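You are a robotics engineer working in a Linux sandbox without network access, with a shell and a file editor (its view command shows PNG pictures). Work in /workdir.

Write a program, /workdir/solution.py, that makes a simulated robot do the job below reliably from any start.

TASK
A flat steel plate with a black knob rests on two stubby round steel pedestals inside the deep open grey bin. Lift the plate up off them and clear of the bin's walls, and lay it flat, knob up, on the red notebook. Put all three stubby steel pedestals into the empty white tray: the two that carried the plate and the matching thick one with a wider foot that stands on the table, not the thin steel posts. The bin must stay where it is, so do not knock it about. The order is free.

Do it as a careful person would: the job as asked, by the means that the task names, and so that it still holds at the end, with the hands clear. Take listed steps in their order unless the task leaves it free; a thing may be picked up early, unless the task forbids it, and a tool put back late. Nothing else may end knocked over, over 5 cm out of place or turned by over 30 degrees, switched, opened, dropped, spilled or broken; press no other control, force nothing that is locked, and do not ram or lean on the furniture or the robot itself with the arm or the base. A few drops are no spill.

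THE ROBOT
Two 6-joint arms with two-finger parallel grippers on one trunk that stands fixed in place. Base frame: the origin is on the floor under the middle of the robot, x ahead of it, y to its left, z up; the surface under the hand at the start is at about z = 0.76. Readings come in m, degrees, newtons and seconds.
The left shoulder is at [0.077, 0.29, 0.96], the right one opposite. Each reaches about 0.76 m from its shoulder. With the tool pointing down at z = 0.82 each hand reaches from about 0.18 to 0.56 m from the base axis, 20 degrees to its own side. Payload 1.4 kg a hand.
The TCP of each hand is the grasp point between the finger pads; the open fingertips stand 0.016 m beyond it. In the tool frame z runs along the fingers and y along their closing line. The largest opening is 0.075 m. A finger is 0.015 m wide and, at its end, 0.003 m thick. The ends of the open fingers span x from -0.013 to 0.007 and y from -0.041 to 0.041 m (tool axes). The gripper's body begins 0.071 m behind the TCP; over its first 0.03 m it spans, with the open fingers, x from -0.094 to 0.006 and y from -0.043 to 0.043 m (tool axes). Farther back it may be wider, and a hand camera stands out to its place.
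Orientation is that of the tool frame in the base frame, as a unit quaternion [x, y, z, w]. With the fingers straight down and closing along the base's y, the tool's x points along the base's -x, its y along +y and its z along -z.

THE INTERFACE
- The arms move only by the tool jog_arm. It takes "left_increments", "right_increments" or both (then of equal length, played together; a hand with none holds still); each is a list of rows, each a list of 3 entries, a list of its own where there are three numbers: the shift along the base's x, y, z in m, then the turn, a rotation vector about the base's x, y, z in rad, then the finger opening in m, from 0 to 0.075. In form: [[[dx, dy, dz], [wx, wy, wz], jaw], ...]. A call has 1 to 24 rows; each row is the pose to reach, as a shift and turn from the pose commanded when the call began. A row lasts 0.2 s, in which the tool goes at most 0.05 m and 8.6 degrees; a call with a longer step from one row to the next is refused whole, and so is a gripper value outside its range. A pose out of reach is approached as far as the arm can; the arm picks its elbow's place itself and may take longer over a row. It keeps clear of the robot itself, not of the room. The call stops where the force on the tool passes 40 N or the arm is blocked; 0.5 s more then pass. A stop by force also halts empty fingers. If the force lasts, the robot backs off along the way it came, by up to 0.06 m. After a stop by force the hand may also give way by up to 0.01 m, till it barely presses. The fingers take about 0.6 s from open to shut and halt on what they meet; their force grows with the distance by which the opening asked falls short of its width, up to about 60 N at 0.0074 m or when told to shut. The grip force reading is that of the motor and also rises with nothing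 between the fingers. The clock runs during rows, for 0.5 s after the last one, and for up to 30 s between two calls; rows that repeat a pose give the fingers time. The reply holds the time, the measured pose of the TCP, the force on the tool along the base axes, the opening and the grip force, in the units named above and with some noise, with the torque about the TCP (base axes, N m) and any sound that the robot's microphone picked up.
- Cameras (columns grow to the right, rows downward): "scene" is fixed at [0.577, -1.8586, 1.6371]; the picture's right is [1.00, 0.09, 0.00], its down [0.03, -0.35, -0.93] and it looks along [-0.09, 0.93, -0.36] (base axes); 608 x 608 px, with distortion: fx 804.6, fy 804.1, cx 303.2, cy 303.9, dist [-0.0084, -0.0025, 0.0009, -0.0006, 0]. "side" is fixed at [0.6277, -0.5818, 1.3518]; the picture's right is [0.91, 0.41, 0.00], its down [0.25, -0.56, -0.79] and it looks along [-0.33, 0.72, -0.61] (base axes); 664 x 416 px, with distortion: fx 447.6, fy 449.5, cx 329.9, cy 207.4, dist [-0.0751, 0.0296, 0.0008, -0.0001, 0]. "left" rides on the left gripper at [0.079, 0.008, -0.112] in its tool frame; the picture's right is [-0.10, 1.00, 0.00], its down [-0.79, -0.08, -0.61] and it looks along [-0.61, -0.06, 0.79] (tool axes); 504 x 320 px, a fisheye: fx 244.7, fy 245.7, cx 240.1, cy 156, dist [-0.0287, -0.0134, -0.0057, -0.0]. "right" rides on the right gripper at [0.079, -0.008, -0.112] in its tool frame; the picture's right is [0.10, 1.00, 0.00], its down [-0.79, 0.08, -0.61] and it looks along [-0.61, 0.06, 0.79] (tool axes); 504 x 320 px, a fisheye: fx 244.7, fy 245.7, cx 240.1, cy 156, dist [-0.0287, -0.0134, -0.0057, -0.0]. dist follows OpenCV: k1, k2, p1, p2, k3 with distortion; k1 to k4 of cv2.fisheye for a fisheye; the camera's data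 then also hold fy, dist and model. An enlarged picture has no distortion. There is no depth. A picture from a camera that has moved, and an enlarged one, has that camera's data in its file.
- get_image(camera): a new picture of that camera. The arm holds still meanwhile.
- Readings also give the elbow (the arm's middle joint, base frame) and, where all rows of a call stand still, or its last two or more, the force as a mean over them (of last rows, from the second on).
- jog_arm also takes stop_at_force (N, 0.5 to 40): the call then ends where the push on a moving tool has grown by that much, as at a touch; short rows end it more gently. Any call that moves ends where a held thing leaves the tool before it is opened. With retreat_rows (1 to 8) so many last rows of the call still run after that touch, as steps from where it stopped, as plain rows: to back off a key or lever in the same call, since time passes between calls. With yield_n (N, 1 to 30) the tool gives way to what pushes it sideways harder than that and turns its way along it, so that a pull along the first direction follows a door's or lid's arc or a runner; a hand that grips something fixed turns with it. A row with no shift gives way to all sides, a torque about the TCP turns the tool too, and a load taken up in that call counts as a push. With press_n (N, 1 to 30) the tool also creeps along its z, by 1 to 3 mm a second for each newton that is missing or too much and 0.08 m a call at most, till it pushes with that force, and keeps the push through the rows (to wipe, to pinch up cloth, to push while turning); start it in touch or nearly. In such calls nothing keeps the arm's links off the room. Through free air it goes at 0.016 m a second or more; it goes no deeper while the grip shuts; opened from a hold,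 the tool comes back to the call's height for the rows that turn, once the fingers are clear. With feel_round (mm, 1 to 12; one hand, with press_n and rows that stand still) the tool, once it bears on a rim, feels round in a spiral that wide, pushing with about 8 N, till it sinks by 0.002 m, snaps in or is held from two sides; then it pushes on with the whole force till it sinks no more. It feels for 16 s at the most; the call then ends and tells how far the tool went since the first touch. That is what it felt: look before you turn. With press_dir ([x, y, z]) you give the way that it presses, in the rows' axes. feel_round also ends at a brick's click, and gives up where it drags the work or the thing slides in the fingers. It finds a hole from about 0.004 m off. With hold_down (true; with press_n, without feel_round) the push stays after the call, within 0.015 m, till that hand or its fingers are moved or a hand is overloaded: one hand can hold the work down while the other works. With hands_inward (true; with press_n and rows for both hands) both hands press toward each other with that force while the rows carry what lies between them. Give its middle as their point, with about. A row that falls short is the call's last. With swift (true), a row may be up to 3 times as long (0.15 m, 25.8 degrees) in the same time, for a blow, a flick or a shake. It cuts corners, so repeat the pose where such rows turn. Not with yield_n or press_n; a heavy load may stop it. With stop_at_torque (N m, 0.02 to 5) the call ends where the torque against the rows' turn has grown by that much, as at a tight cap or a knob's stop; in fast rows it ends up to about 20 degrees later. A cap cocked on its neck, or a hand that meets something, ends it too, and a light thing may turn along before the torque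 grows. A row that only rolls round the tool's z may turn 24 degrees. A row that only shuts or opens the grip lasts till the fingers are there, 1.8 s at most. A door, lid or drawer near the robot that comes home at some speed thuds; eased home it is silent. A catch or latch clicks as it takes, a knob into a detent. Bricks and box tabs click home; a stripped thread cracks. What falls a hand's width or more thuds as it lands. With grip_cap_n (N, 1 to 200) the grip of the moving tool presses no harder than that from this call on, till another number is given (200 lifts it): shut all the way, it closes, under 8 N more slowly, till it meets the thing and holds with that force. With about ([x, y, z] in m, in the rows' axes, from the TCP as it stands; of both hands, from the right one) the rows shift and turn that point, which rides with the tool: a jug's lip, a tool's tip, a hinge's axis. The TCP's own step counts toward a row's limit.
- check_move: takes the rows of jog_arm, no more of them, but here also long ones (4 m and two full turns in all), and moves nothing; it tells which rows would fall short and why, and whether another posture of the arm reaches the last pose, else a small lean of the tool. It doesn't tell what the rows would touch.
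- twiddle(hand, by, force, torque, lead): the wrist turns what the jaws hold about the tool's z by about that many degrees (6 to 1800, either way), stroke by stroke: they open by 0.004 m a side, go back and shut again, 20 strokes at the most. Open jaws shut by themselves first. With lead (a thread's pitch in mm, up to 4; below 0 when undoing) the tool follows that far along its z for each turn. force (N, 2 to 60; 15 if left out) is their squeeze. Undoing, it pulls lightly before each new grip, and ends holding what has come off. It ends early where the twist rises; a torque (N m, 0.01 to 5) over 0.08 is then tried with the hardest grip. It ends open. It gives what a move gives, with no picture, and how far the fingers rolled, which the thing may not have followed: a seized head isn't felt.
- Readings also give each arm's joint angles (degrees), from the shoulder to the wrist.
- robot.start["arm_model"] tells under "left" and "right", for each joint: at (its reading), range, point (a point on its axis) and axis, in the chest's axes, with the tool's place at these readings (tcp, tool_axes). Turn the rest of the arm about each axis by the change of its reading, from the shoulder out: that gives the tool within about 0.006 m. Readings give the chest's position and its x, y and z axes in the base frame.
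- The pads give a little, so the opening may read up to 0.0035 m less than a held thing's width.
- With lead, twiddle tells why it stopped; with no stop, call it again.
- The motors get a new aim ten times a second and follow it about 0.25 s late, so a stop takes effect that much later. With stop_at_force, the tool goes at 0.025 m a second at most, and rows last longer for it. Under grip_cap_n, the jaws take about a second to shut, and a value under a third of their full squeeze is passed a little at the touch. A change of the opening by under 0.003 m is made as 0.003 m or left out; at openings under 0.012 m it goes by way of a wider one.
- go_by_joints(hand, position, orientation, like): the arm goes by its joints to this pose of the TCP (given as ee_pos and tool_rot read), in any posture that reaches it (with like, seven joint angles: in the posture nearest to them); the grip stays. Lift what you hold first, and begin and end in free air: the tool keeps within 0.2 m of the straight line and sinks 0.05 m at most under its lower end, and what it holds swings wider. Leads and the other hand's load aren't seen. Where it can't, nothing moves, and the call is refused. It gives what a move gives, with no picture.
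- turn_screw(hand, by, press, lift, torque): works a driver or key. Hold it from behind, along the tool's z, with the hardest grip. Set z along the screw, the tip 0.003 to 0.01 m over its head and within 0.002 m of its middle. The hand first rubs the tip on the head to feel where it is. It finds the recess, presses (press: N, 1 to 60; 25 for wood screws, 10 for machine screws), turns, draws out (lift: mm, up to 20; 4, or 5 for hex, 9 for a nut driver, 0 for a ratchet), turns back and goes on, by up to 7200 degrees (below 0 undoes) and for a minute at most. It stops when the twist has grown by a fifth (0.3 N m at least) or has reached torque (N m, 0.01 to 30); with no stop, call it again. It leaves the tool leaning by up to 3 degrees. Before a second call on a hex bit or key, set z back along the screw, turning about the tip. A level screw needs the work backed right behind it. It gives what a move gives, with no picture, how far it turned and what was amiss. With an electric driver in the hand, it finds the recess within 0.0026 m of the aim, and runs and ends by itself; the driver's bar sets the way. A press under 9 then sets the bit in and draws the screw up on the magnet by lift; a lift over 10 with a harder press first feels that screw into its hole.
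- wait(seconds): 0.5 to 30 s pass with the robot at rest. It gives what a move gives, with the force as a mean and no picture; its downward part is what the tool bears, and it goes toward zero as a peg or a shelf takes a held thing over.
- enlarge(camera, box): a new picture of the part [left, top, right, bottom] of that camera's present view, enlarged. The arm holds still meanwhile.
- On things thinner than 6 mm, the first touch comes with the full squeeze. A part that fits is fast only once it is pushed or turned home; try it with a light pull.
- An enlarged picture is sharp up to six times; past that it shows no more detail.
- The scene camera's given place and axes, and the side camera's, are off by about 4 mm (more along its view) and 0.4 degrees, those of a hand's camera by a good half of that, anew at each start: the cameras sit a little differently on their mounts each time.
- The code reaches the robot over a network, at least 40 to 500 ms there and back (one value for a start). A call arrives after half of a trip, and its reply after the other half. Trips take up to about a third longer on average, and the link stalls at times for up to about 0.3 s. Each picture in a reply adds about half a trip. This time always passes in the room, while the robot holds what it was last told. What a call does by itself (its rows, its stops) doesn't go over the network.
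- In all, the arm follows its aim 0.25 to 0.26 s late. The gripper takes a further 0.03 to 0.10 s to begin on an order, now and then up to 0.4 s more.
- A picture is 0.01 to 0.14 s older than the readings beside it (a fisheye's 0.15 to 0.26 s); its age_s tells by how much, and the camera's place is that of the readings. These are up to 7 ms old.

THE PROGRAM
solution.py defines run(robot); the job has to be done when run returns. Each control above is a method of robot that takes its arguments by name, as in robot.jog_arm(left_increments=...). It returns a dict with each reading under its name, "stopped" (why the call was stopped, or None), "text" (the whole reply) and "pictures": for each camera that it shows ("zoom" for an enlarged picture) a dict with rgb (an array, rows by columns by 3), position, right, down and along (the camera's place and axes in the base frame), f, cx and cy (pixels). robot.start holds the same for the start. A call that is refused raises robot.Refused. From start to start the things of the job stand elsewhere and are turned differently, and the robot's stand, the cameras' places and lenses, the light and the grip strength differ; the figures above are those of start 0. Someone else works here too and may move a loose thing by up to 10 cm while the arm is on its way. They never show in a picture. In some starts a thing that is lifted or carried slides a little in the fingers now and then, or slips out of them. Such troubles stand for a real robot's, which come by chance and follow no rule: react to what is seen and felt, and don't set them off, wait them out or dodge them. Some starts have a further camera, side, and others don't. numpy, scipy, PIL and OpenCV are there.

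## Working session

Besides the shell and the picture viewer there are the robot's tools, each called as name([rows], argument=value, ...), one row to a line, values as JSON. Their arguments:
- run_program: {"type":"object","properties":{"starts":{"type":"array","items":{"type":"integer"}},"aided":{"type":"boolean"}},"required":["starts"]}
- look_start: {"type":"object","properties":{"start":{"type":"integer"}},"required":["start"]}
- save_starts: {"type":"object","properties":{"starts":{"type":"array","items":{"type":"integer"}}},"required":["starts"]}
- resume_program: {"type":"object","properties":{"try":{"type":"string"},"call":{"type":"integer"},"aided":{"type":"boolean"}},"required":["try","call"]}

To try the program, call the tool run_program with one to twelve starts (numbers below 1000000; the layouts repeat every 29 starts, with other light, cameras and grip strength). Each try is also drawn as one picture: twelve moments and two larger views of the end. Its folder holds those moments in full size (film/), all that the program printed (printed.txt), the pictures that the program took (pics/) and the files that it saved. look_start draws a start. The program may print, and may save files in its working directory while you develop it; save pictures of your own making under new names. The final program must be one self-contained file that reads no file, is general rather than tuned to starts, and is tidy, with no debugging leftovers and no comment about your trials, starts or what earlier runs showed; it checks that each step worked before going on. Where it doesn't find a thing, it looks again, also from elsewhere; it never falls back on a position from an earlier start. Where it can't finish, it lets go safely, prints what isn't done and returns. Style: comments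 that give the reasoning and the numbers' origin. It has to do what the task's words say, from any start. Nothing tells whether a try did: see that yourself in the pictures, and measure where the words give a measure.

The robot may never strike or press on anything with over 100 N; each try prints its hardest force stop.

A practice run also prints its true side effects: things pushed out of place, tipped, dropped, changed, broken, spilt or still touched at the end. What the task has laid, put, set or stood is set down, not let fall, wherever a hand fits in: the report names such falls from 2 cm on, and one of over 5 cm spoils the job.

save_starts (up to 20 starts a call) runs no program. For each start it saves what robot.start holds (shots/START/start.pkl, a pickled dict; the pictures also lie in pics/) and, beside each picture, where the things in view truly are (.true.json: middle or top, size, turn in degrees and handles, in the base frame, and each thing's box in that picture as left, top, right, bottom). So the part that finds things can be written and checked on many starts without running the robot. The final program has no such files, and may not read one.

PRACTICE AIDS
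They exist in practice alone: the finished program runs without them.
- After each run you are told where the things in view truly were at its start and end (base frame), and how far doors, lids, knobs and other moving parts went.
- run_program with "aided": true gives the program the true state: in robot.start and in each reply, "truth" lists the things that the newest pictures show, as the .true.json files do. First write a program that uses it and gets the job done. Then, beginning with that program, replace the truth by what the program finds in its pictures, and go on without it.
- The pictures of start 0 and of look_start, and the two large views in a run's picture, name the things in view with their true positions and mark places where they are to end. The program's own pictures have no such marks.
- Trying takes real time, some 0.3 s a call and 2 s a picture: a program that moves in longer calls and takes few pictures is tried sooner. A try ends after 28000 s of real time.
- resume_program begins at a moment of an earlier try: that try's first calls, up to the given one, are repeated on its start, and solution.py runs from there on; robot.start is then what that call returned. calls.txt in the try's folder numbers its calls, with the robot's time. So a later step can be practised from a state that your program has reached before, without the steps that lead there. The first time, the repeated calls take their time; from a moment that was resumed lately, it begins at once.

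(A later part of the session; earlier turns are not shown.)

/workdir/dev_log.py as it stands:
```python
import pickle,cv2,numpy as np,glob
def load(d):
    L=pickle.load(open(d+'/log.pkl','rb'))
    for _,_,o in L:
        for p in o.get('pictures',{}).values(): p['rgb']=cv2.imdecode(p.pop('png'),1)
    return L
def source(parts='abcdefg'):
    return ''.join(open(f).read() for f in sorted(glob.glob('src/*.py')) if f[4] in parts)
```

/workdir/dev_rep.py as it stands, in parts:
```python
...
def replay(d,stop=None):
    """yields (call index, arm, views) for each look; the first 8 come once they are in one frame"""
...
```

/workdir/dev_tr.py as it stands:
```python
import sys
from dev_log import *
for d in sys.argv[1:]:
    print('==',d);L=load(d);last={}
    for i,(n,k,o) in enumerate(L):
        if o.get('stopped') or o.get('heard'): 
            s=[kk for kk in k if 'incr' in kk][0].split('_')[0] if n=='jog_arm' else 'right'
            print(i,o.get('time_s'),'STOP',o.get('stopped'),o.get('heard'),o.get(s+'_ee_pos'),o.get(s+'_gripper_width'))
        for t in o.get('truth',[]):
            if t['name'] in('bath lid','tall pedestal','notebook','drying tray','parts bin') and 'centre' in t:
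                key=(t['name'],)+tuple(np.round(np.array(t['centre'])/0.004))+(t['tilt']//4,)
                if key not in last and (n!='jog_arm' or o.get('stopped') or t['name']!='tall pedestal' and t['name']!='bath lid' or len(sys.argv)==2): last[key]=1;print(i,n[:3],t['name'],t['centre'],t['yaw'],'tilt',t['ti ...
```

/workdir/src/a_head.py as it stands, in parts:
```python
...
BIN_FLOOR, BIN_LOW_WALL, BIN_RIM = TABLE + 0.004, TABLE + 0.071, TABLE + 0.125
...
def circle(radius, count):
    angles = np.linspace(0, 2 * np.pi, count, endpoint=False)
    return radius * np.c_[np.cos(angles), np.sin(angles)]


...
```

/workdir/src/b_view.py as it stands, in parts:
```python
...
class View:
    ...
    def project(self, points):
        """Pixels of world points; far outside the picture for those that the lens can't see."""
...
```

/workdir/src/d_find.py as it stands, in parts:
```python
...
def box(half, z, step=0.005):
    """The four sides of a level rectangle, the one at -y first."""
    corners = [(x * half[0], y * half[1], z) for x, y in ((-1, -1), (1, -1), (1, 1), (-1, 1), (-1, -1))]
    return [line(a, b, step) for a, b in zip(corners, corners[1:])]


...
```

run_program(starts=[19,28,7], aided=true)

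```text
start 19: the program ran to its end; ended at 984 s after 528 calls; force stops 0; side effects: none; picture: runs/017_start19/film.png
truly, at the start (base frame, m): bath lid middle [0.55, -0.155, 0.816], turned -90.0 degrees; notebook middle [0.521, 0.315, 0.766], turned 56.0 degrees; drying tray top [0.56, 0.05, 0.761], turned 0.0 degrees; tall pedestal middle [0.418, 0.01, 0.779], turned -160.0 degrees; drying tray middle [0.56, 0.05, 0.769], turned 0.0 degrees; lid middle [0.735, 0.235, 0.943], turned -90.0 degrees; deionised water bottle middle [0.735, 0.235, 0.854], turned -90.0 degrees; parts bin middle [0.55, -0.15, 0.822], turned 0.0 degrees; lid middle [0.72, 0.06, 0.81], turned -90.0 degrees; lab beaker middle [0.735, 0.14, 0.807], turned -90.0 degrees; crystal jar middle [0.72, 0.06, 0.786], turned -90.0 degrees; thumbscrew middle [0.708, -0.017, 0.775], turned -90.0 degrees
truly, at the end (base frame, m): bath lid middle [0.527, 0.318, 0.787], turned 145.0 degrees; notebook middle [0.521, 0.315, 0.766], turned 56.0 degrees; tall pedestal middle [0.521, 0.053, 0.783], turned -160.0 degrees; drying tray top [0.56, 0.05, 0.761], turned 0.0 degrees; tall pedestal middle [0.566, 0.054, 0.783], turned -158.0 degrees; tall pedestal middle [0.61, 0.048, 0.783], turned -126.0 degrees
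truly, parts that move: upper mirror knob turns from 0 (shut) to 120 (open) degrees: 0 at the start, 0 to 0 on the way, 0 at the end; lower mirror knob turns from 0 (shut) to 120 (open) degrees: 0 at the start, 0 to 0 on the way, 0 at the end
INJECTED drop at [ 0.535 -0.137  0.891  1.482  0.556  0.002]
301s Trouble: dropped on purpose.
INJECTED drop at [ 0.533 -0.14   0.873  1.481  0.553 -0.001]
393s Trouble: dropped on purpose.
INJECTED drop at [ 0.532 -0.14   0.894  1.568  0.628  0.   ]
487s Trouble: dropped on purpose.
INJECTED drop at [ 0.531 -0.139  0.896  1.572  0.56  -0.004]
578s Trouble: dropped on purpose.
Done: the plate lies on the notebook and three pedestals are in the tray.

start 28: the program ran to its end; ended at 1925 s after 941 calls; force stops 0; side effects: none; picture: runs/017_start28/film.png
truly, at the start (base frame, m): bath lid middle [0.45, -0.105, 0.816], turned -90.0 degrees; notebook middle [0.449, 0.341, 0.766], turned -129.0 degrees; drying tray top [0.46, 0.1, 0.761], turned 0.0 degrees; tall pedestal middle [0.335, 0.034, 0.779], turned 87.0 degrees; drying tray middle [0.46, 0.1, 0.769], turned 0.0 degrees; lid middle [0.635, 0.285, 0.943], turned -90.0 degrees; deionised water bottle middle [0.635, 0.285, 0.854], turned -90.0 degrees; lab beaker middle [0.635, 0.19, 0.807], turned -90.0 degrees; lid middle [0.62, 0.11, 0.81], turned -90.0 degrees; crystal jar middle [0.62, 0.11, 0.786], turned -90.0 degrees; doubling crystal middle [0.62, 0.11, 0.769], turned -70.0 degrees; thumbscrew middle [0.608, 0.033, 0.775], turned -90.0 degrees; parts bin middle [0.45, -0.1, 0.822], turned 0.0 degrees; upper mirror knob middle [0.617, -0.332, 0.862], turned to 0.0 degrees (shut 0.0, open 120.0); cured mirror middle [0.583, -0.5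, 0.768], turned -98.0 degrees; thumbscrew middle [0.608, -0.013, 0.775], turned -90.0 degrees
truly, at the end (base frame, m): bath lid middle [0.46, 0.342, 0.787], turned -31.0 degrees; notebook middle [0.449, 0.341, 0.766], turned -129.0 degrees; tall pedestal middle [0.462, 0.103, 0.783], turned -160.0 degrees; drying tray top [0.46, 0.1, 0.761], turned 0.0 degrees; tall pedestal middle [0.494, 0.106, 0.783], turned -146.0 degrees; tall pedestal middle [0.424, 0.094, 0.783], turned 137.0 degrees; cured mirror middle [0.583, -0.5, 0.768], turned -98.0 degrees; upper mirror knob middle [0.617, -0.332, 0.862], turned to 0.0 degrees (shut 0.0, open 120.0); lid middle [0.635, 0.285, 0.943], turned -90.0 degrees; waveplate lever middle [0.663, -0.529, 0.854], turned to -0.0 degrees (shut 0.0, open 46.0); hex key middle [0.585, -0.64, 0.762], turned -90.0 degrees; deionised water bottle middle [0.635, 0.285, 0.854], turned -90.0 degrees; lower mirror knob middle [0.641, -0.308, 0.828], turned to 0.0 degrees (shut 0.0, open 120.0)
truly, parts that move: upper mirror knob turns from 0 (shut) to 120 (open) degrees: 0 at the start, 0 to 0 on the way, 0 at the end; waveplate lever turns from 0 (shut) to 46 (open) degrees: -0 at the start, -0 to -0 on the way, -0 at the end; lower mirror knob turns from 0 (shut) to 120 (open) degrees: 0 at the start, 0 to 0 on the way, 0 at the end
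INJECTED drop at [ 0.437 -0.086  0.872  1.569  0.348  0.002]
204s Trouble: dropped on purpose.
INJECTED drop at [ 0.435 -0.087  0.892  1.573  0.348 -0.005]
293s Trouble: dropped on purpose.
INJECTED drop at [ 0.434 -0.087  0.873  1.569  0.417 -0.001]
387s Trouble: dropped on purpose.
INJECTED drop at [ 0.436 -0.084  0.893  1.575  0.424 -0.003]
483s Trouble: dropped on purpose.
556s Trouble: the pedestal is no longer there.
832s Trouble: there is no safe way to go on.
889s Trouble: there is no safe way to go on.
946s Trouble: there is no safe way to go on.
1097s Trouble: there is no safe way to go on.
1154s Trouble: there is no safe way to go on.
1208s Trouble: there is no safe way to go on.
1358s Trouble: there is no safe way to go on.
1411s Trouble: there is no safe way to go on.
1466s Trouble: there is no safe way to go on.
1616s Trouble: there is no safe way to go on.
1680s Trouble: there is no safe way to go on.
1740s Trouble: there is no safe way to go on.
Done: the plate lies on the notebook and three pedestals are in the tray.

start 7: the program ran to its end; ended at 1298 s after 706 calls; force stops 0; side effects: none; picture: runs/017_start7/film.png
truly, at the start (base frame, m): bath lid middle [0.5, -0.155, 0.816], turned -90.0 degrees; notebook middle [0.441, 0.283, 0.766], turned -27.0 degrees; drying tray top [0.51, 0.05, 0.761], turned 0.0 degrees; tall pedestal middle [0.398, 0.014, 0.779], turned -6.0 degrees; parts bin middle [0.5, -0.15, 0.822], turned 0.0 degrees; drying tray middle [0.51, 0.05, 0.769], turned 0.0 degrees; long optical post middle [0.66, -0.17, 0.803], turned -90.0 degrees; short optical post middle [0.66, -0.21, 0.791], turned -90.0 degrees; post rack middle [0.66, -0.23, 0.773], turned -90.0 degrees; thumbscrew middle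 [0.658, -0.063, 0.775], turned -90.0 degrees; upper mirror knob middle [0.667, -0.382, 0.862], turned to 0.0 degrees (shut 0.0, open 120.0); thumbscrew middle [0.682, -0.086, 0.775], turned -90.0 degrees; screw tray middle [0.67, -0.05, 0.771], turned -90.0 degrees; thumbscrew middle [0.658, -0.017, 0.775], turned -90.0 degrees; lid middle [0.685, 0.235, 0.943], turned -90.0 degrees; lower mirror knob middle [0.691, -0.358, 0.828], turned to 0.0 degrees (shut 0.0, open 120.0)
truly, at the end (base frame, m): bath lid middle [0.45, 0.282, 0.787], turned -115.0 degrees; notebook middle [0.441, 0.283, 0.766], turned -27.0 degrees; tall pedestal middle [0.511, 0.049, 0.783], turned -171.0 degrees; drying tray top [0.51, 0.05, 0.761], turned 0.0 degrees; tall pedestal middle [0.469, 0.051, 0.783], turned -165.0 degrees; tall pedestal middle [0.559, 0.047, 0.783], turned 49.0 degrees; upper mirror knob middle [0.667, -0.382, 0.862], turned to 0.0 degrees (shut 0.0, open 120.0); cured mirror middle [0.633, -0.55, 0.768], turned -98.0 degrees; parts bin middle [0.5, -0.15, 0.822], turned 0.0 degrees
truly, parts that move: upper mirror knob turns from 0 (shut) to 120 (open) degrees: 0 at the start, 0 to 0 on the way, 0 at the end; lower mirror knob turns from 0 (shut) to 120 (open) degrees: 0 at the start, 0 to 0 on the way, 0 at the end
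277s Trouble: the pedestal is no longer there.
INJECTED drop at [ 0.487 -0.186  0.891  1.742  0.487  0.   ]
370s Trouble: dropped on purpose.
INJECTED drop at [ 0.485 -0.186  0.895  1.748  0.489  0.003]
470s Trouble: dropped on purpose.
INJECTED drop at [ 0.484 -0.186  0.894  1.659  0.416  0.002]
559s Trouble: dropped on purpose.
INJECTED drop at [ 0.485 -0.185  0.874  1.658  0.489  0.001]
660s Trouble: dropped on purpose.
934s Trouble: there is no safe way to go on.
983s Trouble: there is no safe way to go on.
1035s Trouble: there is no safe way to go on.
Done: the plate lies on the notebook and three pedestals are in the tray.
```

```bash
cd /workdir && for s in 28 7; do echo == $s; sed 's/  */ /g' runs/017_start$s/notes.txt | awk '/dropped on purpose/{n++} n>=4' | grep -E "CARRY|choice|Trouble|press|drawn|hover|grip|Pedestal 0.[3-9]" | grep -v "0.76[0-9]* 0. 0. 0. \]XX" | cut -c1-170 | awk '!/Pedestal/ || / -0\.[0-9]+ 0\.7/' ; done | head -120; python3 dev_tr.py runs/017_start28 runs/017_start7 | grep -v "bath\|note" | tail -40
```

```text
== 28
483s Trouble: dropped on purpose.
 Pedestal 0.48 [ 0.4377 -0.1371 0.7646 0. 0. 0. ]
 Pedestal 0.47 [ 0.4392 -0.057 0.7653 0. 0. 0. ]
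 Pedestal 0.48 [ 0.4377 -0.1371 0.7646 0. 0. 0. ]
 Pedestal 0.47 [ 0.4392 -0.057 0.7653 0. 0. 0. ]
 choice pedestal [(1.11, 0.33), (0.25, 0.04)]
532s CARRY right Pedestal [ 0.439 -0.057 0.793 90.007 28.002 0. ] [ 0.448 0.113 0.792 20.001 28.002 0. ] 0.04
 hover 6 0.03 [-2. 3.]
556s Trouble: the pedestal is no longer there.
 Pedestal 0.46 [ 0.4372 -0.1368 0.7646 0. 0. 0. ]
 Pedestal 0.46 [ 0.4372 -0.1368 0.7646 0. 0. 0. ]
 choice pedestal [(inf, inf), (15.49, 12.54)]
 choice pedestal [(1.35, 0.36), (0.21, 0.03)]
606s CARRY right Pedestal [ 0.437 -0.137 0.793 90.007 24.002 0. ] [ 0.448 0.113 0.792 20.001 24.002 0. ] 0.03
 hover 6 0.46 [ 0. -2.]
 grip 0.024 52.8 [ 0. 1. -1.5 1. -1.2 0.6]
 choice pedestal [(inf, inf), (15.25, 12.42)]
 choice pedestal [(0.58, 0.07), (0.73, 0.16)]
 hover 6 0.39 [ 0. -1.]
 grip 0.0235 52.9 [-0.5 0.6 -0.9 0.6 -2.4 -0.4]
 choice pedestal [(inf, inf), (inf, inf)]
 choice pedestal [(inf, inf), (20.85, 18.61)]
832s Trouble: there is no safe way to go on.
 choice pedestal [(inf, inf), (inf, inf)]
 choice pedestal [(inf, inf), (21.06, 18.61)]
889s Trouble: there is no safe way to go on.
 choice pedestal [(inf, inf), (inf, inf)]
 choice pedestal [(inf, inf), (20.74, 18.63)]
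946s Trouble: there is no safe way to go on.
 choice pedestal [(inf, inf), (inf, inf)]
 choice pedestal [(inf, inf), (21.08, 19.02)]
1002s CARRY DRAG right [0.399 0.001 0.765 0. 0. 0. ] [ 0.401 0.005 0.816 0. 8.022 20.628] [ 0.016 -0.037] 0.36
 hover 13 0.34 [0. 0.]
 press [-0.3 -0.7 -0.1 2.7 2. -0.5] [-1.1, -1.5, 2.4]
 drawn [ 15.8 -31.4 -3.6 5.1 3.8 10.5] [-0.1, -0.2, 0.4]
 choice pedestal [(inf, inf), (inf, inf)]
 choice pedestal [(inf, inf), (21.2, 19.2)]
1097s Trouble: there is no safe way to go on.
 choice pedestal [(inf, inf), (inf, inf)]
 choice pedestal [(inf, inf), (20.67, 18.57)]
1154s Trouble: there is no safe way to go on.
 choice pedestal [(inf, inf), (inf, inf)]
 choice pedestal [(inf, inf), (21.6, 19.57)]
1208s Trouble: there is no safe way to go on.
 choice pedestal [(inf, inf), (inf, inf)]
 choice pedestal [(inf, inf), (21.38, 19.28)]
1266s CARRY DRAG right [0.399 0.001 0.764 0. 0. 0. ] [ 0.401 0.005 0.815 0. 8.022 20.628] [ 0.016 -0.037] 0.39
 hover 13 0.34 [0. 0.]
 press [ 0.2 -1.2 0.3 -4.2 -5.2 2.2] [-1.4, -1.2, 3.2]
 drawn [ 15.7 -27.4 -0.2 0.6 -6.4 36. ] [1.5, 1.7, 3.2]
 choice pedestal [(inf, inf), (inf, inf)]
 choice pedestal [(inf, inf), (20.48, 18.14)]
1358s Trouble: there is no safe way to go on.
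 choice pedestal [(inf, inf), (inf, inf)]
 choice pedestal [(inf, inf), (13.36, 10.84)]
1411s Trouble: there is no safe way to go on.
 choice pedestal [(inf, inf), (inf, inf)]
 choice pedestal [(inf, inf), (12.78, 10.51)]
1466s Trouble: there is no safe way to go on.
 choice pedestal [(inf, inf), (inf, inf)]
 choice pedestal [(inf, inf), (13.21, 10.78)]
1523s CARRY DRAG right [0.401 0.004 0.764 0. 0. 0. ] [ 0.404 0.004 0.815 0. 8.022 20.628] [ 0.015 -0.037] 0.33
 hover 12 0.37 [ 0. -1.]
 press [1.5 1.7 1.1 4.9 6.7 8. ] [-0.5, -1.3, 2.9]
 drawn [ 16. -30.3 -1.5 6.5 4.3 17.2] [0.2, 1.7, 0.8]
 choice pedestal [(inf, inf), (3.8, 1.46)]
 choice pedestal [(4.2, 1.72), (19.69, 18.12)]
1616s Trouble: there is no safe way to go on.
 Pedestal 0.44 [ 0.4038 -0.0001 0.7642 0. 0. 0. ]
 Pedestal 0.44 [ 0.4038 -0.0001 0.7642 0. 0. 0. ]
 choice pedestal [(inf, inf), (4.2, 1.66)]
 choice pedestal [(4.61, 1.91), (20.42, 18.74)]
1680s Trouble: there is no safe way to go on.
 Pedestal 0.46 [ 0.4042 -0.0001 0.764 0. 0. 0. ]
 Pedestal 0.46 [ 0.4042 -0.0001 0.764 0. 0. 0. ]
 choice pedestal [(inf, inf), (4.08, 1.6)]
 choice pedestal [(4.49, 1.85), (19.78, 18.12)]
1740s Trouble: there is no safe way to go on.
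 Pedestal 0.41 [ 0.4041 -0.0005 0.7644 0. 0. 0. ]
 Pedestal 0.41 [ 0.4041 -0.0005 0.7644 0. 0. 0. ]
 choice pedestal [(inf, inf), (3.87, 1.5)]
 choice pedestal [(4.39, 1.81), (19.71, 18.11)]
1803s CARRY right Pedestal [ 0.404 -0.001 0.795 85.006 48.004 20.628] [ 0.492 0.124 0.793 10.001 44.003 0. ] 1.5
 hover 6 0.37 [-1. 3.]
 grip 0.024 53.2 [-0.2 0.5 -0.8 0.2 -1.2 2.5]
== 7
660s Trouble: dropped on purpose.
 Pedestal 0.53 [ 0.5321 -0.1714 0.7651 0. 0. 0. ]
 Pedestal 0.49 [ 0.4829 -0.1834 0.7644 0. 0. 0. ]
 Pedestal 0.53 [ 0.5321 -0.1714 0.7651 0. 0. 0. ]
 Pedestal 0.49 [ 0.4829 -0.1834 0.7644 0. 0. 0. ]
 choice pedestal [(inf, inf), (inf, inf)]
 choice pedestal [(5.71, 3.71), (0.37, 0.09)]
709s CARRY right Pedestal [ 0.483 -0.183 0.792 95.007 28.002 0. ] [ 0.499 0.063 0.792 20.001 28.002 0. ] 0.09
 hover 6 0.53 [3. 2.]
 grip 0.0239 56.9 [ 0.6 1.3 1.3 -1.2 -0.4 1.5]
 Pedestal 0.52 [ 0.5319 -0.1714 0.7648 0. 0. 0. ]
 Pedestal 0.52 [ 0.5319 -0.1714 0.7648 0. 0. 0. ]
 choice pedestal [(inf, inf), (inf, inf)]
 choice pedestal [(0.43, 0.08), (0.46, 0.07)]
 hover 6 0.45 [-1. 0.]
 grip 0.0239 56.6 [ 0.3 -0.5 -0.5 -2.6 2.7 1.9]
 Pedestal 0.49 [ 0.5319 -0.1714 0.7646 0. 0. 0. ]
 Pedestal 0.49 [ 0.5319 -0.1714 0.7646 0. 0. 0. ]
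 choice pedestal [(inf, inf), (inf, inf)]
 choice pedestal [(inf, inf), (inf, inf)]
934s Trouble: there is no safe way to go on.
 Pedestal 0.49 [ 0.5316 -0.1715 0.7646 0. 0. 0. ]
 Pedestal 0.49 [ 0.5316 -0.1715 0.7646 0. 0. 0. ]
 choice pedestal [(inf, inf), (inf, inf)]
 choice pedestal [(inf, inf), (inf, inf)]
983s Trouble: there is no safe way to go on.
 Pedestal 0.53 [ 0.5315 -0.1714 0.7652 0. 0. 0. ]
 Pedestal 0.53 [ 0.5315 -0.1714 0.7652 0. 0. 0. ]
 choice pedestal [(inf, inf), (inf, inf)]
 choice pedestal [(inf, inf), (inf, inf)]
1035s Trouble: there is no safe way to go on.
 Pedestal 0.55 [ 0.5315 -0.1717 0.7646 0. 0. 0. ]
 Pedestal 0.55 [ 0.5315 -0.1717 0.7646 0. 0. 0. ]
== runs/017_start28
0 sta tall pedestal [0.335, 0.034, 0.779] 87.0 tilt 0
0 sta drying tray [0.46, 0.1, 0.769] 0.0 tilt 0
0 sta parts bin [0.45, -0.1, 0.822] 0.0 tilt 0
12 enl tall pedestal [0.45, -0.15, 0.783] -90.0 tilt 0
71 get tall pedestal [0.45, -0.1, 0.783] -90.0 tilt 0
152 290.9 STOP None thud [0.4461, -0.0996, 0.899] 0.0362
251 481.0 STOP None thud [0.4472, -0.0975, 0.9027] 0.0359
260 get tall pedestal [0.451, -0.07, 0.783] -81.0 tilt 0
286 get tall pedestal [0.412, -0.011, 0.783] -79.0 tilt 0
362 get tall pedestal [0.463, 0.103, 0.783] -160.0 tilt 0
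416 get tall pedestal [0.424, 0.094, 0.783] 137.0 tilt 0
658 get tall pedestal [0.414, -0.009, 0.783] -73.0 tilt 0
778 get tall pedestal [0.417, -0.014, 0.783] -73.0 tilt 0
918 get tall pedestal [0.494, 0.106, 0.783] -146.0 tilt 0
== runs/017_start7
0 sta tall pedestal [0.398, 0.014, 0.779] -6.0 tilt 0
0 sta parts bin [0.5, -0.15, 0.822] 0.0 tilt 0
0 sta drying tray [0.51, 0.05, 0.769] 0.0 tilt 0
73 get tall pedestal [0.5, -0.2, 0.783] -90.0 tilt 0
73 get tall pedestal [0.5, -0.15, 0.783] -90.0 tilt 0
156 get tall pedestal [0.545, -0.185, 0.783] -85.0 tilt 0
204 368.7 STOP None thud [0.5044, -0.1975, 0.8976] 0.0359
213 get tall pedestal [0.498, -0.2, 0.783] -90.0 tilt 0
255 468.2 STOP None thud [0.502, -0.1988, 0.8986] 0.0356
299 557.4 STOP None thud [0.5012, -0.1966, 0.9029] 0.0359
359 get tall pedestal [0.496, -0.197, 0.783] -96.0 tilt 0
428 get tall pedestal [0.511, 0.049, 0.783] -171.0 tilt 0
490 get tall pedestal [0.559, 0.047, 0.783] 49.0 tilt 0
683 get tall pedestal [0.469, 0.051, 0.783] -165.0 tilt 0
```

```bash
cd /workdir && sed 's/  */ /g' runs/017_start7/notes.txt | tail -150 | grep -E "CARRY|choice|Trouble|press|drawn|hover|grip" | tail -9 | cut -c1-150; cat > dev_s2.py <<'EOF'
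import pickle,glob,numpy as np,sys,re
np.set_printoptions(precision=3,suppress=True,linewidth=200)
for d in sorted(glob.glob('runs/0*/notes.txt')):
    t=open(d).read()
    if 'no longer there' not in t: continue
    L=pickle.load(open(d[:-9]+'log.pkl','rb'))
    times=[float(x) for x in re.findall(r'(\d+)s Trouble: the \w+ is no longer there',t)]
    T=[(o.get('time_s'),o.get('truth',[])) for _,_,o in L]
    now=0;B=None;seq=[]
    for tm,tr in T:
        now=tm or now
        for x in tr:
            if x['name']=='parts bin' and 'centre' in x: B=np.array(x['centre'][:2])
            if x['name'] in('tall pedestal','bath lid') and 'centre' in x: seq.append((now,x['name'][:4],tuple(x['centre'])))
    if B is None: continue
    for tm in times:
        before={(n,tuple(np.round(np.array(c[:2])/.003))) for w,n,c in seq if w<tm-22}
        new={(n,c) for w,n,c in seq if tm-22<=w<tm+45 and (n,tuple(np.round(np.array(c[:2])/.003))) not in before}
        print(d[5:-10],tm,B,[(n,(np.array(c[:2])-B).round(3).tolist()) for n,c in new])
EOF
python3 dev_s2.py
```

```text
1085s CARRY DRAG right [ 0.531 -0.172 0.765 0. 0. 0. ] [ 0.535 -0.174 0.815 90.248 0. -15.471] [-0.032 0.024] 0.05
 hover 6 0.48 [2. 0.]
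 press [-2.2 -0.5 0.1 -0.6 -4.8 3.9] [-3.4, -2.0, 3.1]
 drawn [-17.5 18.7 0.4 -0.5 -30.9 -44.5] [4.9, 0.7, 1.9]
 choice pedestal [(inf, inf), (1.63, 0.51)]
 choice pedestal [(inf, inf), (1.85, 0.51)]
1178s CARRY right Pedestal [ 0.529 -0.169 0.795 80.006 32.002 -15.471] [ 0.455 0.062 0.793 0. 28.002 0. ] 0.51
 hover 6 0.47 [3. 0.]
 grip 0.0237 56.8 [-0. 1.2 0. 4.8 13.6 -2.2]
009_start4 498.0 [ 0.5  -0.15] []
009_start5 194.0 [ 0.55 -0.15] [('tall', [0.033, 0.067])]
009_start6 216.0 [ 0.5  -0.15] []
009_start7 314.0 [ 0.5  -0.15] [('tall', [0.029, 0.029])]
011_start7 1056.0 [ 0.499 -0.15 ] []
011_start7 1116.0 [ 0.499 -0.15 ] []
011_start8 248.0 [ 0.55 -0.2 ] [('tall', [0.036, 0.035])]
011_start9 329.0 [ 0.45 -0.2 ] [('tall', [-0.036, -0.086])]
014_start21 488.0 [ 0.501 -0.1  ] []
017_start28 556.0 [ 0.45 -0.1 ] [('tall', [-0.038, 0.089]), ('tall', [-0.032, 0.08])]
017_start7 277.0 [ 0.5  -0.15] [('tall', [0.045, -0.035])]
```

```bash
cd /workdir && cat > dev_s3.py <<'EOF'
import pickle,sys,numpy as np
L=pickle.load(open(sys.argv[1]+'/log.pkl','rb'));a,b=map(float,sys.argv[2:4])
for i,(n,k,o) in enumerate(L):
    if n=='jog_arm' and a<=o['time_s']<=b:
        s=list(k)[0].split('_')[0];p=np.array(o[s+'_ee_pos'])
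        print(i,o['time_s'],len(k[s+'_increments']),o[s+'_ee_pos'],o[s+'_ft_force'],o[s+'_gripper_width'],[(t['centre'],t['tilt']) for t in o.get('truth',[]) if t['name']=='tall pedestal' and np.linalg.norm(np.array(t['centre'])[:2]-p[:2])<.08],[t['centre'][:2] for t in o.get('truth',[]) if t['name']=='parts bin'])
EOF
python3 dev_s3.py runs/017_start7 1090 1125; python3 dev_s3.py runs/017_start28 1275 1305
```

```text
590 1104.1 20 [0.5436, -0.18, 0.9897] [-4.9, -1.9, -0.6] 0.0016 [([0.545, -0.185, 0.783], 0)] [[0.5, -0.15]]
591 1106.5 8 [0.5409, -0.1811, 0.882] [7.8, 2.8, 0.6] 0.0016 [([0.545, -0.185, 0.783], 0)] [[0.5, -0.15]]
593 1108.9 5 [0.5454, -0.1781, 0.863] [-0.8, 0.2, 2.4] 0.0016 [([0.545, -0.185, 0.783], 0)] [[0.5, -0.15]]
594 1109.9 1 [0.5458, -0.179, 0.8581] [0.9, -0.1, 1.7] 0.0016 [([0.545, -0.185, 0.783], 0)] [[0.5, -0.15]]
595 1110.9 1 [0.5452, -0.1798, 0.8541] [-0.9, -0.4, 1.4] 0.0016 [([0.545, -0.185, 0.783], 0)] [[0.5, -0.15]]
596 1111.9 1 [0.5448, -0.1801, 0.8542] [-5.5, -1.6, -1.0] 0.0016 [([0.545, -0.185, 0.783], 0)] [[0.5, -0.15]]
597 1112.9 1 [0.5453, -0.1794, 0.8554] [-5.9, -1.7, 0.9] 0.0016 [([0.545, -0.185, 0.783], 0)] [[0.5, -0.15]]
598 1114.5 4 [0.5503, -0.1778, 0.84] [0.1, 0.5, 1.4] 0.0016 [([0.545, -0.185, 0.783], 0)] [[0.5, -0.15]]
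599 1115.5 1 [0.5478, -0.1787, 0.8352] [-4.5, -1.4, 2.1] 0.0016 [([0.545, -0.185, 0.783], 0)] [[0.5, -0.15]]
600 1116.5 1 [0.5477, -0.1794, 0.835] [-0.4, -0.5, 1.8] 0.0016 [([0.545, -0.185, 0.783], 0)] [[0.5, -0.15]]
601 1117.5 1 [0.5476, -0.1795, 0.8349] [-1.0, 0.0, 1.2] 0.0016 [([0.545, -0.185, 0.783], 0)] [[0.5, -0.15]]
602 1118.5 1 [0.5475, -0.1792, 0.8349] [-2.9, -0.3, 0.6] 0.0016 [([0.545, -0.185, 0.783], 0)] [[0.5, -0.15]]
603 1120.6 6 [0.5487, -0.1798, 0.826] [-3.4, -2.0, 3.1] 0.0018 [([0.545, -0.185, 0.783], 0)] [[0.5, -0.15]]
636 1291.2 18 [0.4083, -0.0193, 0.9885] [-4.7, -2.5, -1.6] 0.0027 [([0.413, -0.012, 0.783], 0)] [[0.45, -0.1]]
637 1292.8 4 [0.4095, -0.0175, 0.962] [0.8, 0.7, 1.6] 0.0027 [([0.413, -0.012, 0.783], 0)] [[0.45, -0.1]]
639 1296.7 12 [0.4105, -0.0143, 0.8618] [0.6, -0.3, 1.1] 0.0027 [([0.413, -0.012, 0.783], 0)] [[0.45, -0.1]]
640 1297.7 1 [0.4085, -0.0143, 0.8563] [0.6, 0.4, 1.0] 0.0027 [([0.413, -0.012, 0.783], 0)] [[0.45, -0.1]]
641 1298.7 1 [0.4073, -0.0129, 0.8566] [-0.2, -0.2, 1.2] 0.0027 [([0.413, -0.012, 0.783], 0)] [[0.45, -0.1]]
642 1299.7 1 [0.4073, -0.0131, 0.8563] [-1.2, -1.0, 1.9] 0.0027 [([0.413, -0.012, 0.783], 0)] [[0.45, -0.1]]
643 1301.4 4 [0.4069, -0.007, 0.837] [0.4, -0.4, 2.4] 0.0027 [([0.413, -0.012, 0.783], 0)] [[0.45, -0.1]]
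644 1303.4 6 [0.4072, -0.004, 0.8264] [-1.4, -1.2, 3.2] 0.0027 [([0.413, -0.012, 0.783], 0)] [[0.45, -0.1]]
```

```bash
cd /workdir && python3 dev_s3.py runs/017_start7 1121 1136; python3 dev_s3.py runs/017_start28 1304 1318;  python3 dev_s3.py runs/017_start28 1035 1050; python3 dev_s3.py runs/017_start28 1553 1575
```

```text
604 1125.8 22 [0.5325, -0.1594, 0.8271] [4.9, 0.7, 1.9] 0.0016 [([0.543, -0.182, 0.783], 2)] [[0.5, -0.15]]
605 1127.1 2 [0.5127, -0.1581, 0.8273] [7.6, 3.2, -2.3] 0.0016 [([0.542, -0.182, 0.783], 0)] [[0.5, -0.15]]
606 1128.7 4 [0.5206, -0.1569, 0.8601] [-0.8, 0.5, -3.2] 0.0016 [([0.542, -0.182, 0.783], 0)] [[0.5, -0.15]]
607 1130.1 3 [0.5241, -0.1595, 0.8856] [0.5, 0.6, -1.7] 0.0016 [([0.542, -0.182, 0.783], 0)] [[0.5, -0.15]]
608 1131.3 2 [0.527, -0.1608, 0.907] [0.7, 0.4, -2.0] 0.0016 [([0.542, -0.182, 0.783], 0)] [[0.5, -0.15]]
609 1132.5 2 [0.5252, -0.1604, 0.9281] [-1.8, -1.9, -3.1] 0.0016 [([0.542, -0.182, 0.783], 0)] [[0.5, -0.15]]
610 1133.7 2 [0.5256, -0.1619, 0.9481] [-6.2, -2.8, -3.8] 0.0016 [([0.542, -0.182, 0.783], 0)] [[0.5, -0.15]]
611 1134.8 2 [0.5283, -0.1604, 0.9754] [-2.6, -0.4, -1.4] 0.0016 [([0.542, -0.182, 0.783], 0)] [[0.5, -0.15]]
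645 1308.7 22 [0.4233, -0.0314, 0.8254] [1.5, 1.7, 3.2] 0.0027 [([0.416, -0.018, 0.786], 16)] [[0.45, -0.1]]
646 1310.0 2 [0.4193, -0.0452, 0.8302] [4.4, 2.4, -3.1] 0.0027 [([0.414, -0.009, 0.783], 0)] [[0.45, -0.1]]
647 1311.6 4 [0.4208, -0.0465, 0.8574] [-0.8, -0.2, -2.3] 0.0027 [([0.414, -0.009, 0.783], 0)] [[0.45, -0.1]]
648 1313.1 3 [0.4244, -0.043, 0.8844] [0.2, 0.3, -2.3] 0.0027 [([0.414, -0.009, 0.783], 0)] [[0.45, -0.1]]
649 1314.3 2 [0.4244, -0.0411, 0.9038] [-0.3, 0.8, -1.8] 0.0027 [([0.414, -0.009, 0.783], 0)] [[0.45, -0.1]]
650 1315.5 2 [0.4234, -0.0407, 0.9265] [0.5, -0.4, -2.7] 0.0027 [([0.414, -0.009, 0.783], 0)] [[0.45, -0.1]]
651 1316.8 2 [0.4227, -0.0415, 0.9448] [0.7, -0.4, -1.8] 0.0027 [([0.414, -0.009, 0.783], 0)] [[0.45, -0.1]]
652 1318.0 2 [0.4242, -0.041, 0.9679] [2.7, 1.3, -0.5] 0.0027 [([0.414, -0.009, 0.783], 0)] [[0.45, -0.1]]
520 1035.0 1 [0.4068, -0.0132, 0.8569] [-0.8, -1.1, 1.0] 0.0022 [([0.412, -0.011, 0.783], 0)] [[0.45, -0.1]]
521 1036.6 4 [0.4067, -0.0079, 0.8377] [0.8, -1.6, 1.9] 0.0022 [([0.412, -0.011, 0.783], 0)] [[0.45, -0.1]]
522 1037.7 1 [0.4056, -0.0065, 0.8361] [3.2, -0.1, 1.8] 0.0022 [([0.412, -0.011, 0.783], 0)] [[0.45, -0.1]]
523 1038.7 1 [0.405, -0.0072, 0.8354] [2.1, 0.5, 1.0] 0.0022 [([0.412, -0.011, 0.783], 0)] [[0.45, -0.1]]
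524 1039.7 1 [0.4052, -0.0076, 0.8353] [-2.8, -1.2, -0.1] 0.0022 [([0.412, -0.011, 0.783], 0)] [[0.45, -0.1]]
525 1040.8 1 [0.405, -0.0069, 0.8353] [-2.0, -1.6, -0.8] 0.0022 [([0.412, -0.011, 0.783], 0)] [[0.45, -0.1]]
526 1042.8 6 [0.406, -0.0037, 0.8267] [-1.1, -1.5, 2.4] 0.0022 [([0.412, -0.011, 0.783], 0)] [[0.45, -0.1]]
527 1048.0 22 [0.4228, -0.0353, 0.8225] [-0.1, -0.2, 0.4] 0.0022 [([0.413, -0.012, 0.783], 0)] [[0.45, -0.1]]
528 1049.4 2 [0.4194, -0.0485, 0.8303] [0.8, 0.4, -3.0] 0.0022 [([0.413, -0.012, 0.783], 0)] [[0.45, -0.1]]
757 1553.6 11 [0.4123, -0.0155, 0.8613] [0.4, -0.3, 1.9] 0.0022 [([0.414, -0.009, 0.783], 0)] [[0.45, -0.1]]
758 1554.7 1 [0.4109, -0.0153, 0.8553] [-1.2, -1.5, 0.6] 0.0022 [([0.414, -0.009, 0.783], 0)] [[0.45, -0.1]]
759 1556.3 4 [0.411, -0.0098, 0.8371] [-0.5, -1.0, 0.8] 0.0022 [([0.414, -0.009, 0.783], 0)] [[0.45, -0.1]]
760 1557.3 1 [0.4087, -0.0091, 0.8334] [-2.9, -2.6, 1.4] 0.0022 [([0.414, -0.009, 0.783], 0)] [[0.45, -0.1]]
761 1558.3 1 [0.4097, -0.0079, 0.834] [-1.5, -1.8, -0.3] 0.0022 [([0.414, -0.009, 0.783], 0)] [[0.45, -0.1]]
762 1559.4 1 [0.4098, -0.0075, 0.8342] [1.2, -0.6, 0.2] 0.0022 [([0.414, -0.009, 0.783], 0)] [[0.45, -0.1]]
763 1560.4 1 [0.4101, -0.0082, 0.8343] [-0.9, 0.6, -1.9] 0.0022 [([0.414, -0.009, 0.783], 0)] [[0.45, -0.1]]
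764 1562.4 6 [0.4113, -0.0026, 0.827] [-0.5, -1.3, 2.9] 0.0022 [([0.414, -0.009, 0.783], 0)] [[0.45, -0.1]]
765 1567.7 22 [0.4265, -0.0355, 0.8236] [0.2, 1.7, 0.8] 0.0022 [([0.417, -0.014, 0.783], 0)] [[0.45, -0.1]]
766 1569.0 2 [0.4214, -0.0474, 0.8323] [1.9, 0.8, -3.1] 0.0022 [([0.417, -0.014, 0.783], 0)] [[0.45, -0.1]]
767 1570.5 3 [0.4267, -0.0479, 0.8595] [-2.7, -1.6, -2.1] 0.0022 [([0.417, -0.014, 0.783], 0)] [[0.45, -0.1]]
768 1571.9 3 [0.428, -0.0459, 0.8817] [0.3, -0.6, -2.2] 0.0022 [([0.417, -0.014, 0.783], 0)] [[0.45, -0.1]]
769 1573.3 3 [0.4267, -0.0447, 0.9034] [-0.2, -0.4, -3.1] 0.0022 [([0.417, -0.014, 0.783], 0)] [[0.45, -0.1]]
770 1574.5 2 [0.4265, -0.0449, 0.9243] [0.6, 0.5, -2.1] 0.0022 [([0.417, -0.014, 0.783], 0)] [[0.45, -0.1]]
```

```bash
cd /workdir && python3 - <<'EOF'
from dev_log import *
L=load('runs/017_start28');ims=[]
for i,(n,k,o) in enumerate(L):
    if n=='get_image' and i in range(280,930) and o['pictures'][k['camera']] is not None:
        w=[q for _,_,q in L[:i] if 'left_ee_pos' in q][-1]
        p=w[k['camera']+'_ee_pos']
        if p[2]<.95 and p[1]<0.02 and p[0]>.37: ims.append((i,o['pictures'][k['camera']]['rgb']))
print([i for i,_ in ims])
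ims=[cv2.resize(cv2.convertScaleAbs(im[...,::-1],alpha=1.5),None,fx=1.5,fy=1.5,interpolation=cv2.INTER_CUBIC) for i,im in (ims[0],ims[1],ims[2],ims[-1])]
cv2.imwrite('v/m.png',np.vstack([np.hstack(ims[:2]),np.hstack(ims[2:])]))
EOF
```

```text
[286, 320, 756, 876]
```

View /workdir/v/m.png

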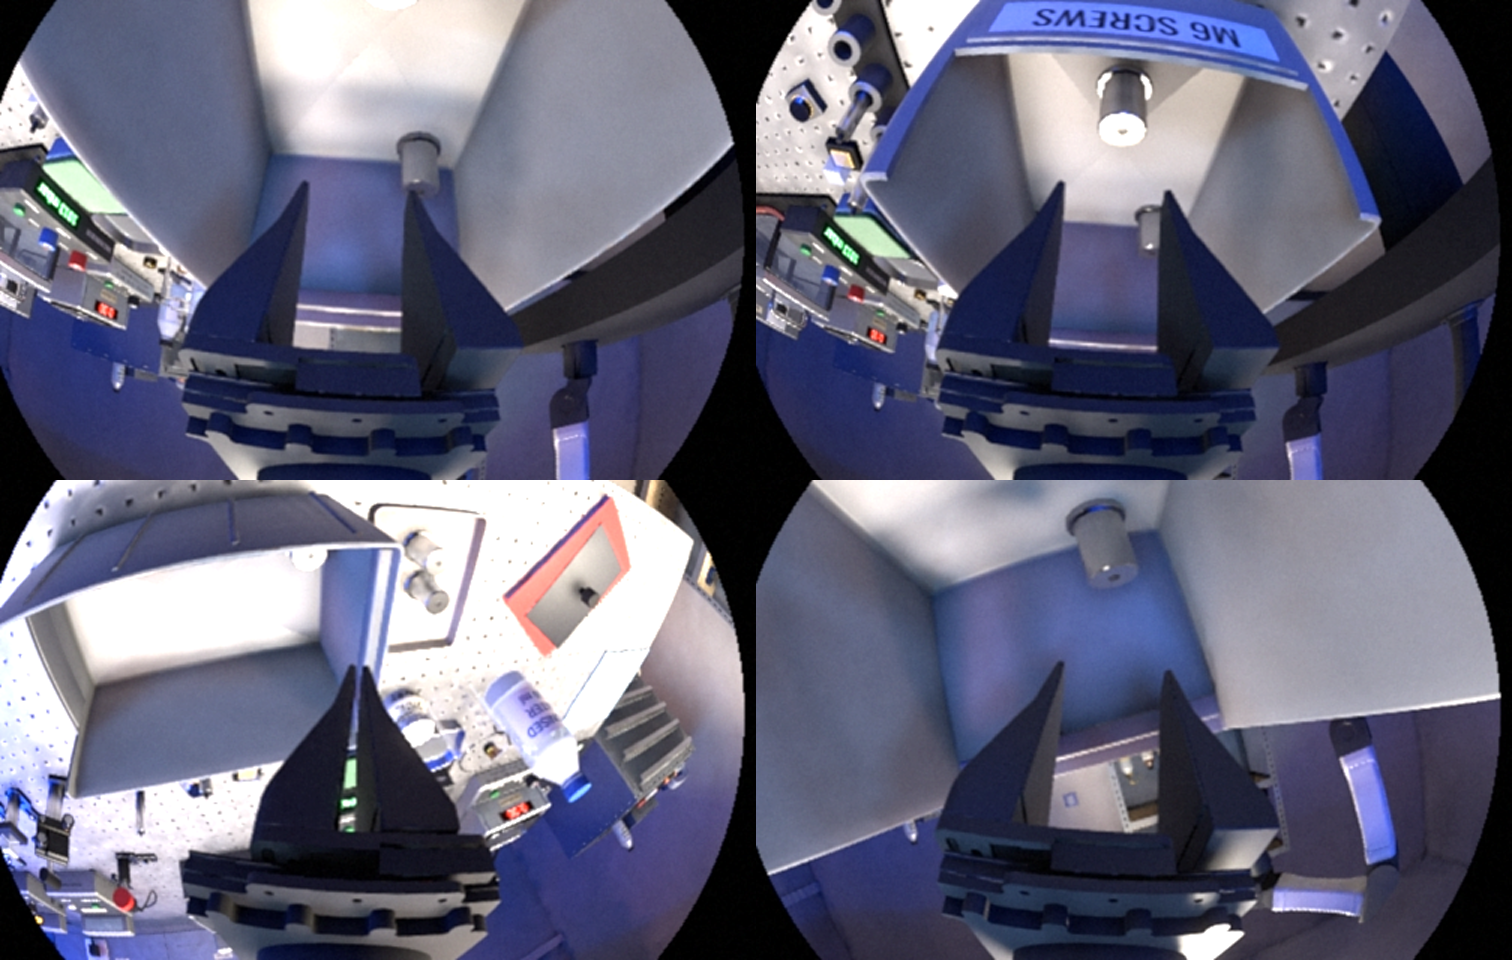

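```bash
cd /workdir && export OMP_NUM_THREADS=1 OPENBLAS_NUM_THREADS=1 && cat > dev_r3.py <<'EOF'
import dev_rep
from dev_rep import *
dev_rep.print=lambda *a:None
ims=[];B=np.array([.45-.0125,-.1+.0125,0])
for i,a,vs in replay('runs/017_start28'):
    if i in (286,876,320,756):
        v=vs[0];S=3
        im=cv2.resize(cv2.convertScaleAbs(v.rgb[...,::-1],alpha=1.5),None,fx=S,fy=S,interpolation=cv2.INTER_CUBIC)
        for half,z,col in (((.0705,.113),BIN_FLOOR,(0,255,0)),((.0705,.1065),BIN_RIM,(0,0,255)),((.0705,.1065),BIN_RIM-.015,(0,255,255)),((.0755,.118),BIN_RIM,(255,0,255))):
            for p in v.project((np.concatenate(box(half,z,.006))[:,:3]+B)[None])[0]: cv2.circle(im,tuple(int(x*S+1) for x in p),1,col,-1)
        ims.append(im[:620,380:1130])
cv2.imwrite('v/m.png',np.vstack([np.hstack(ims[:2]),np.hstack(ims[2:])]))
EOF
python3 dev_r3.py
```

```text
(no output)
```

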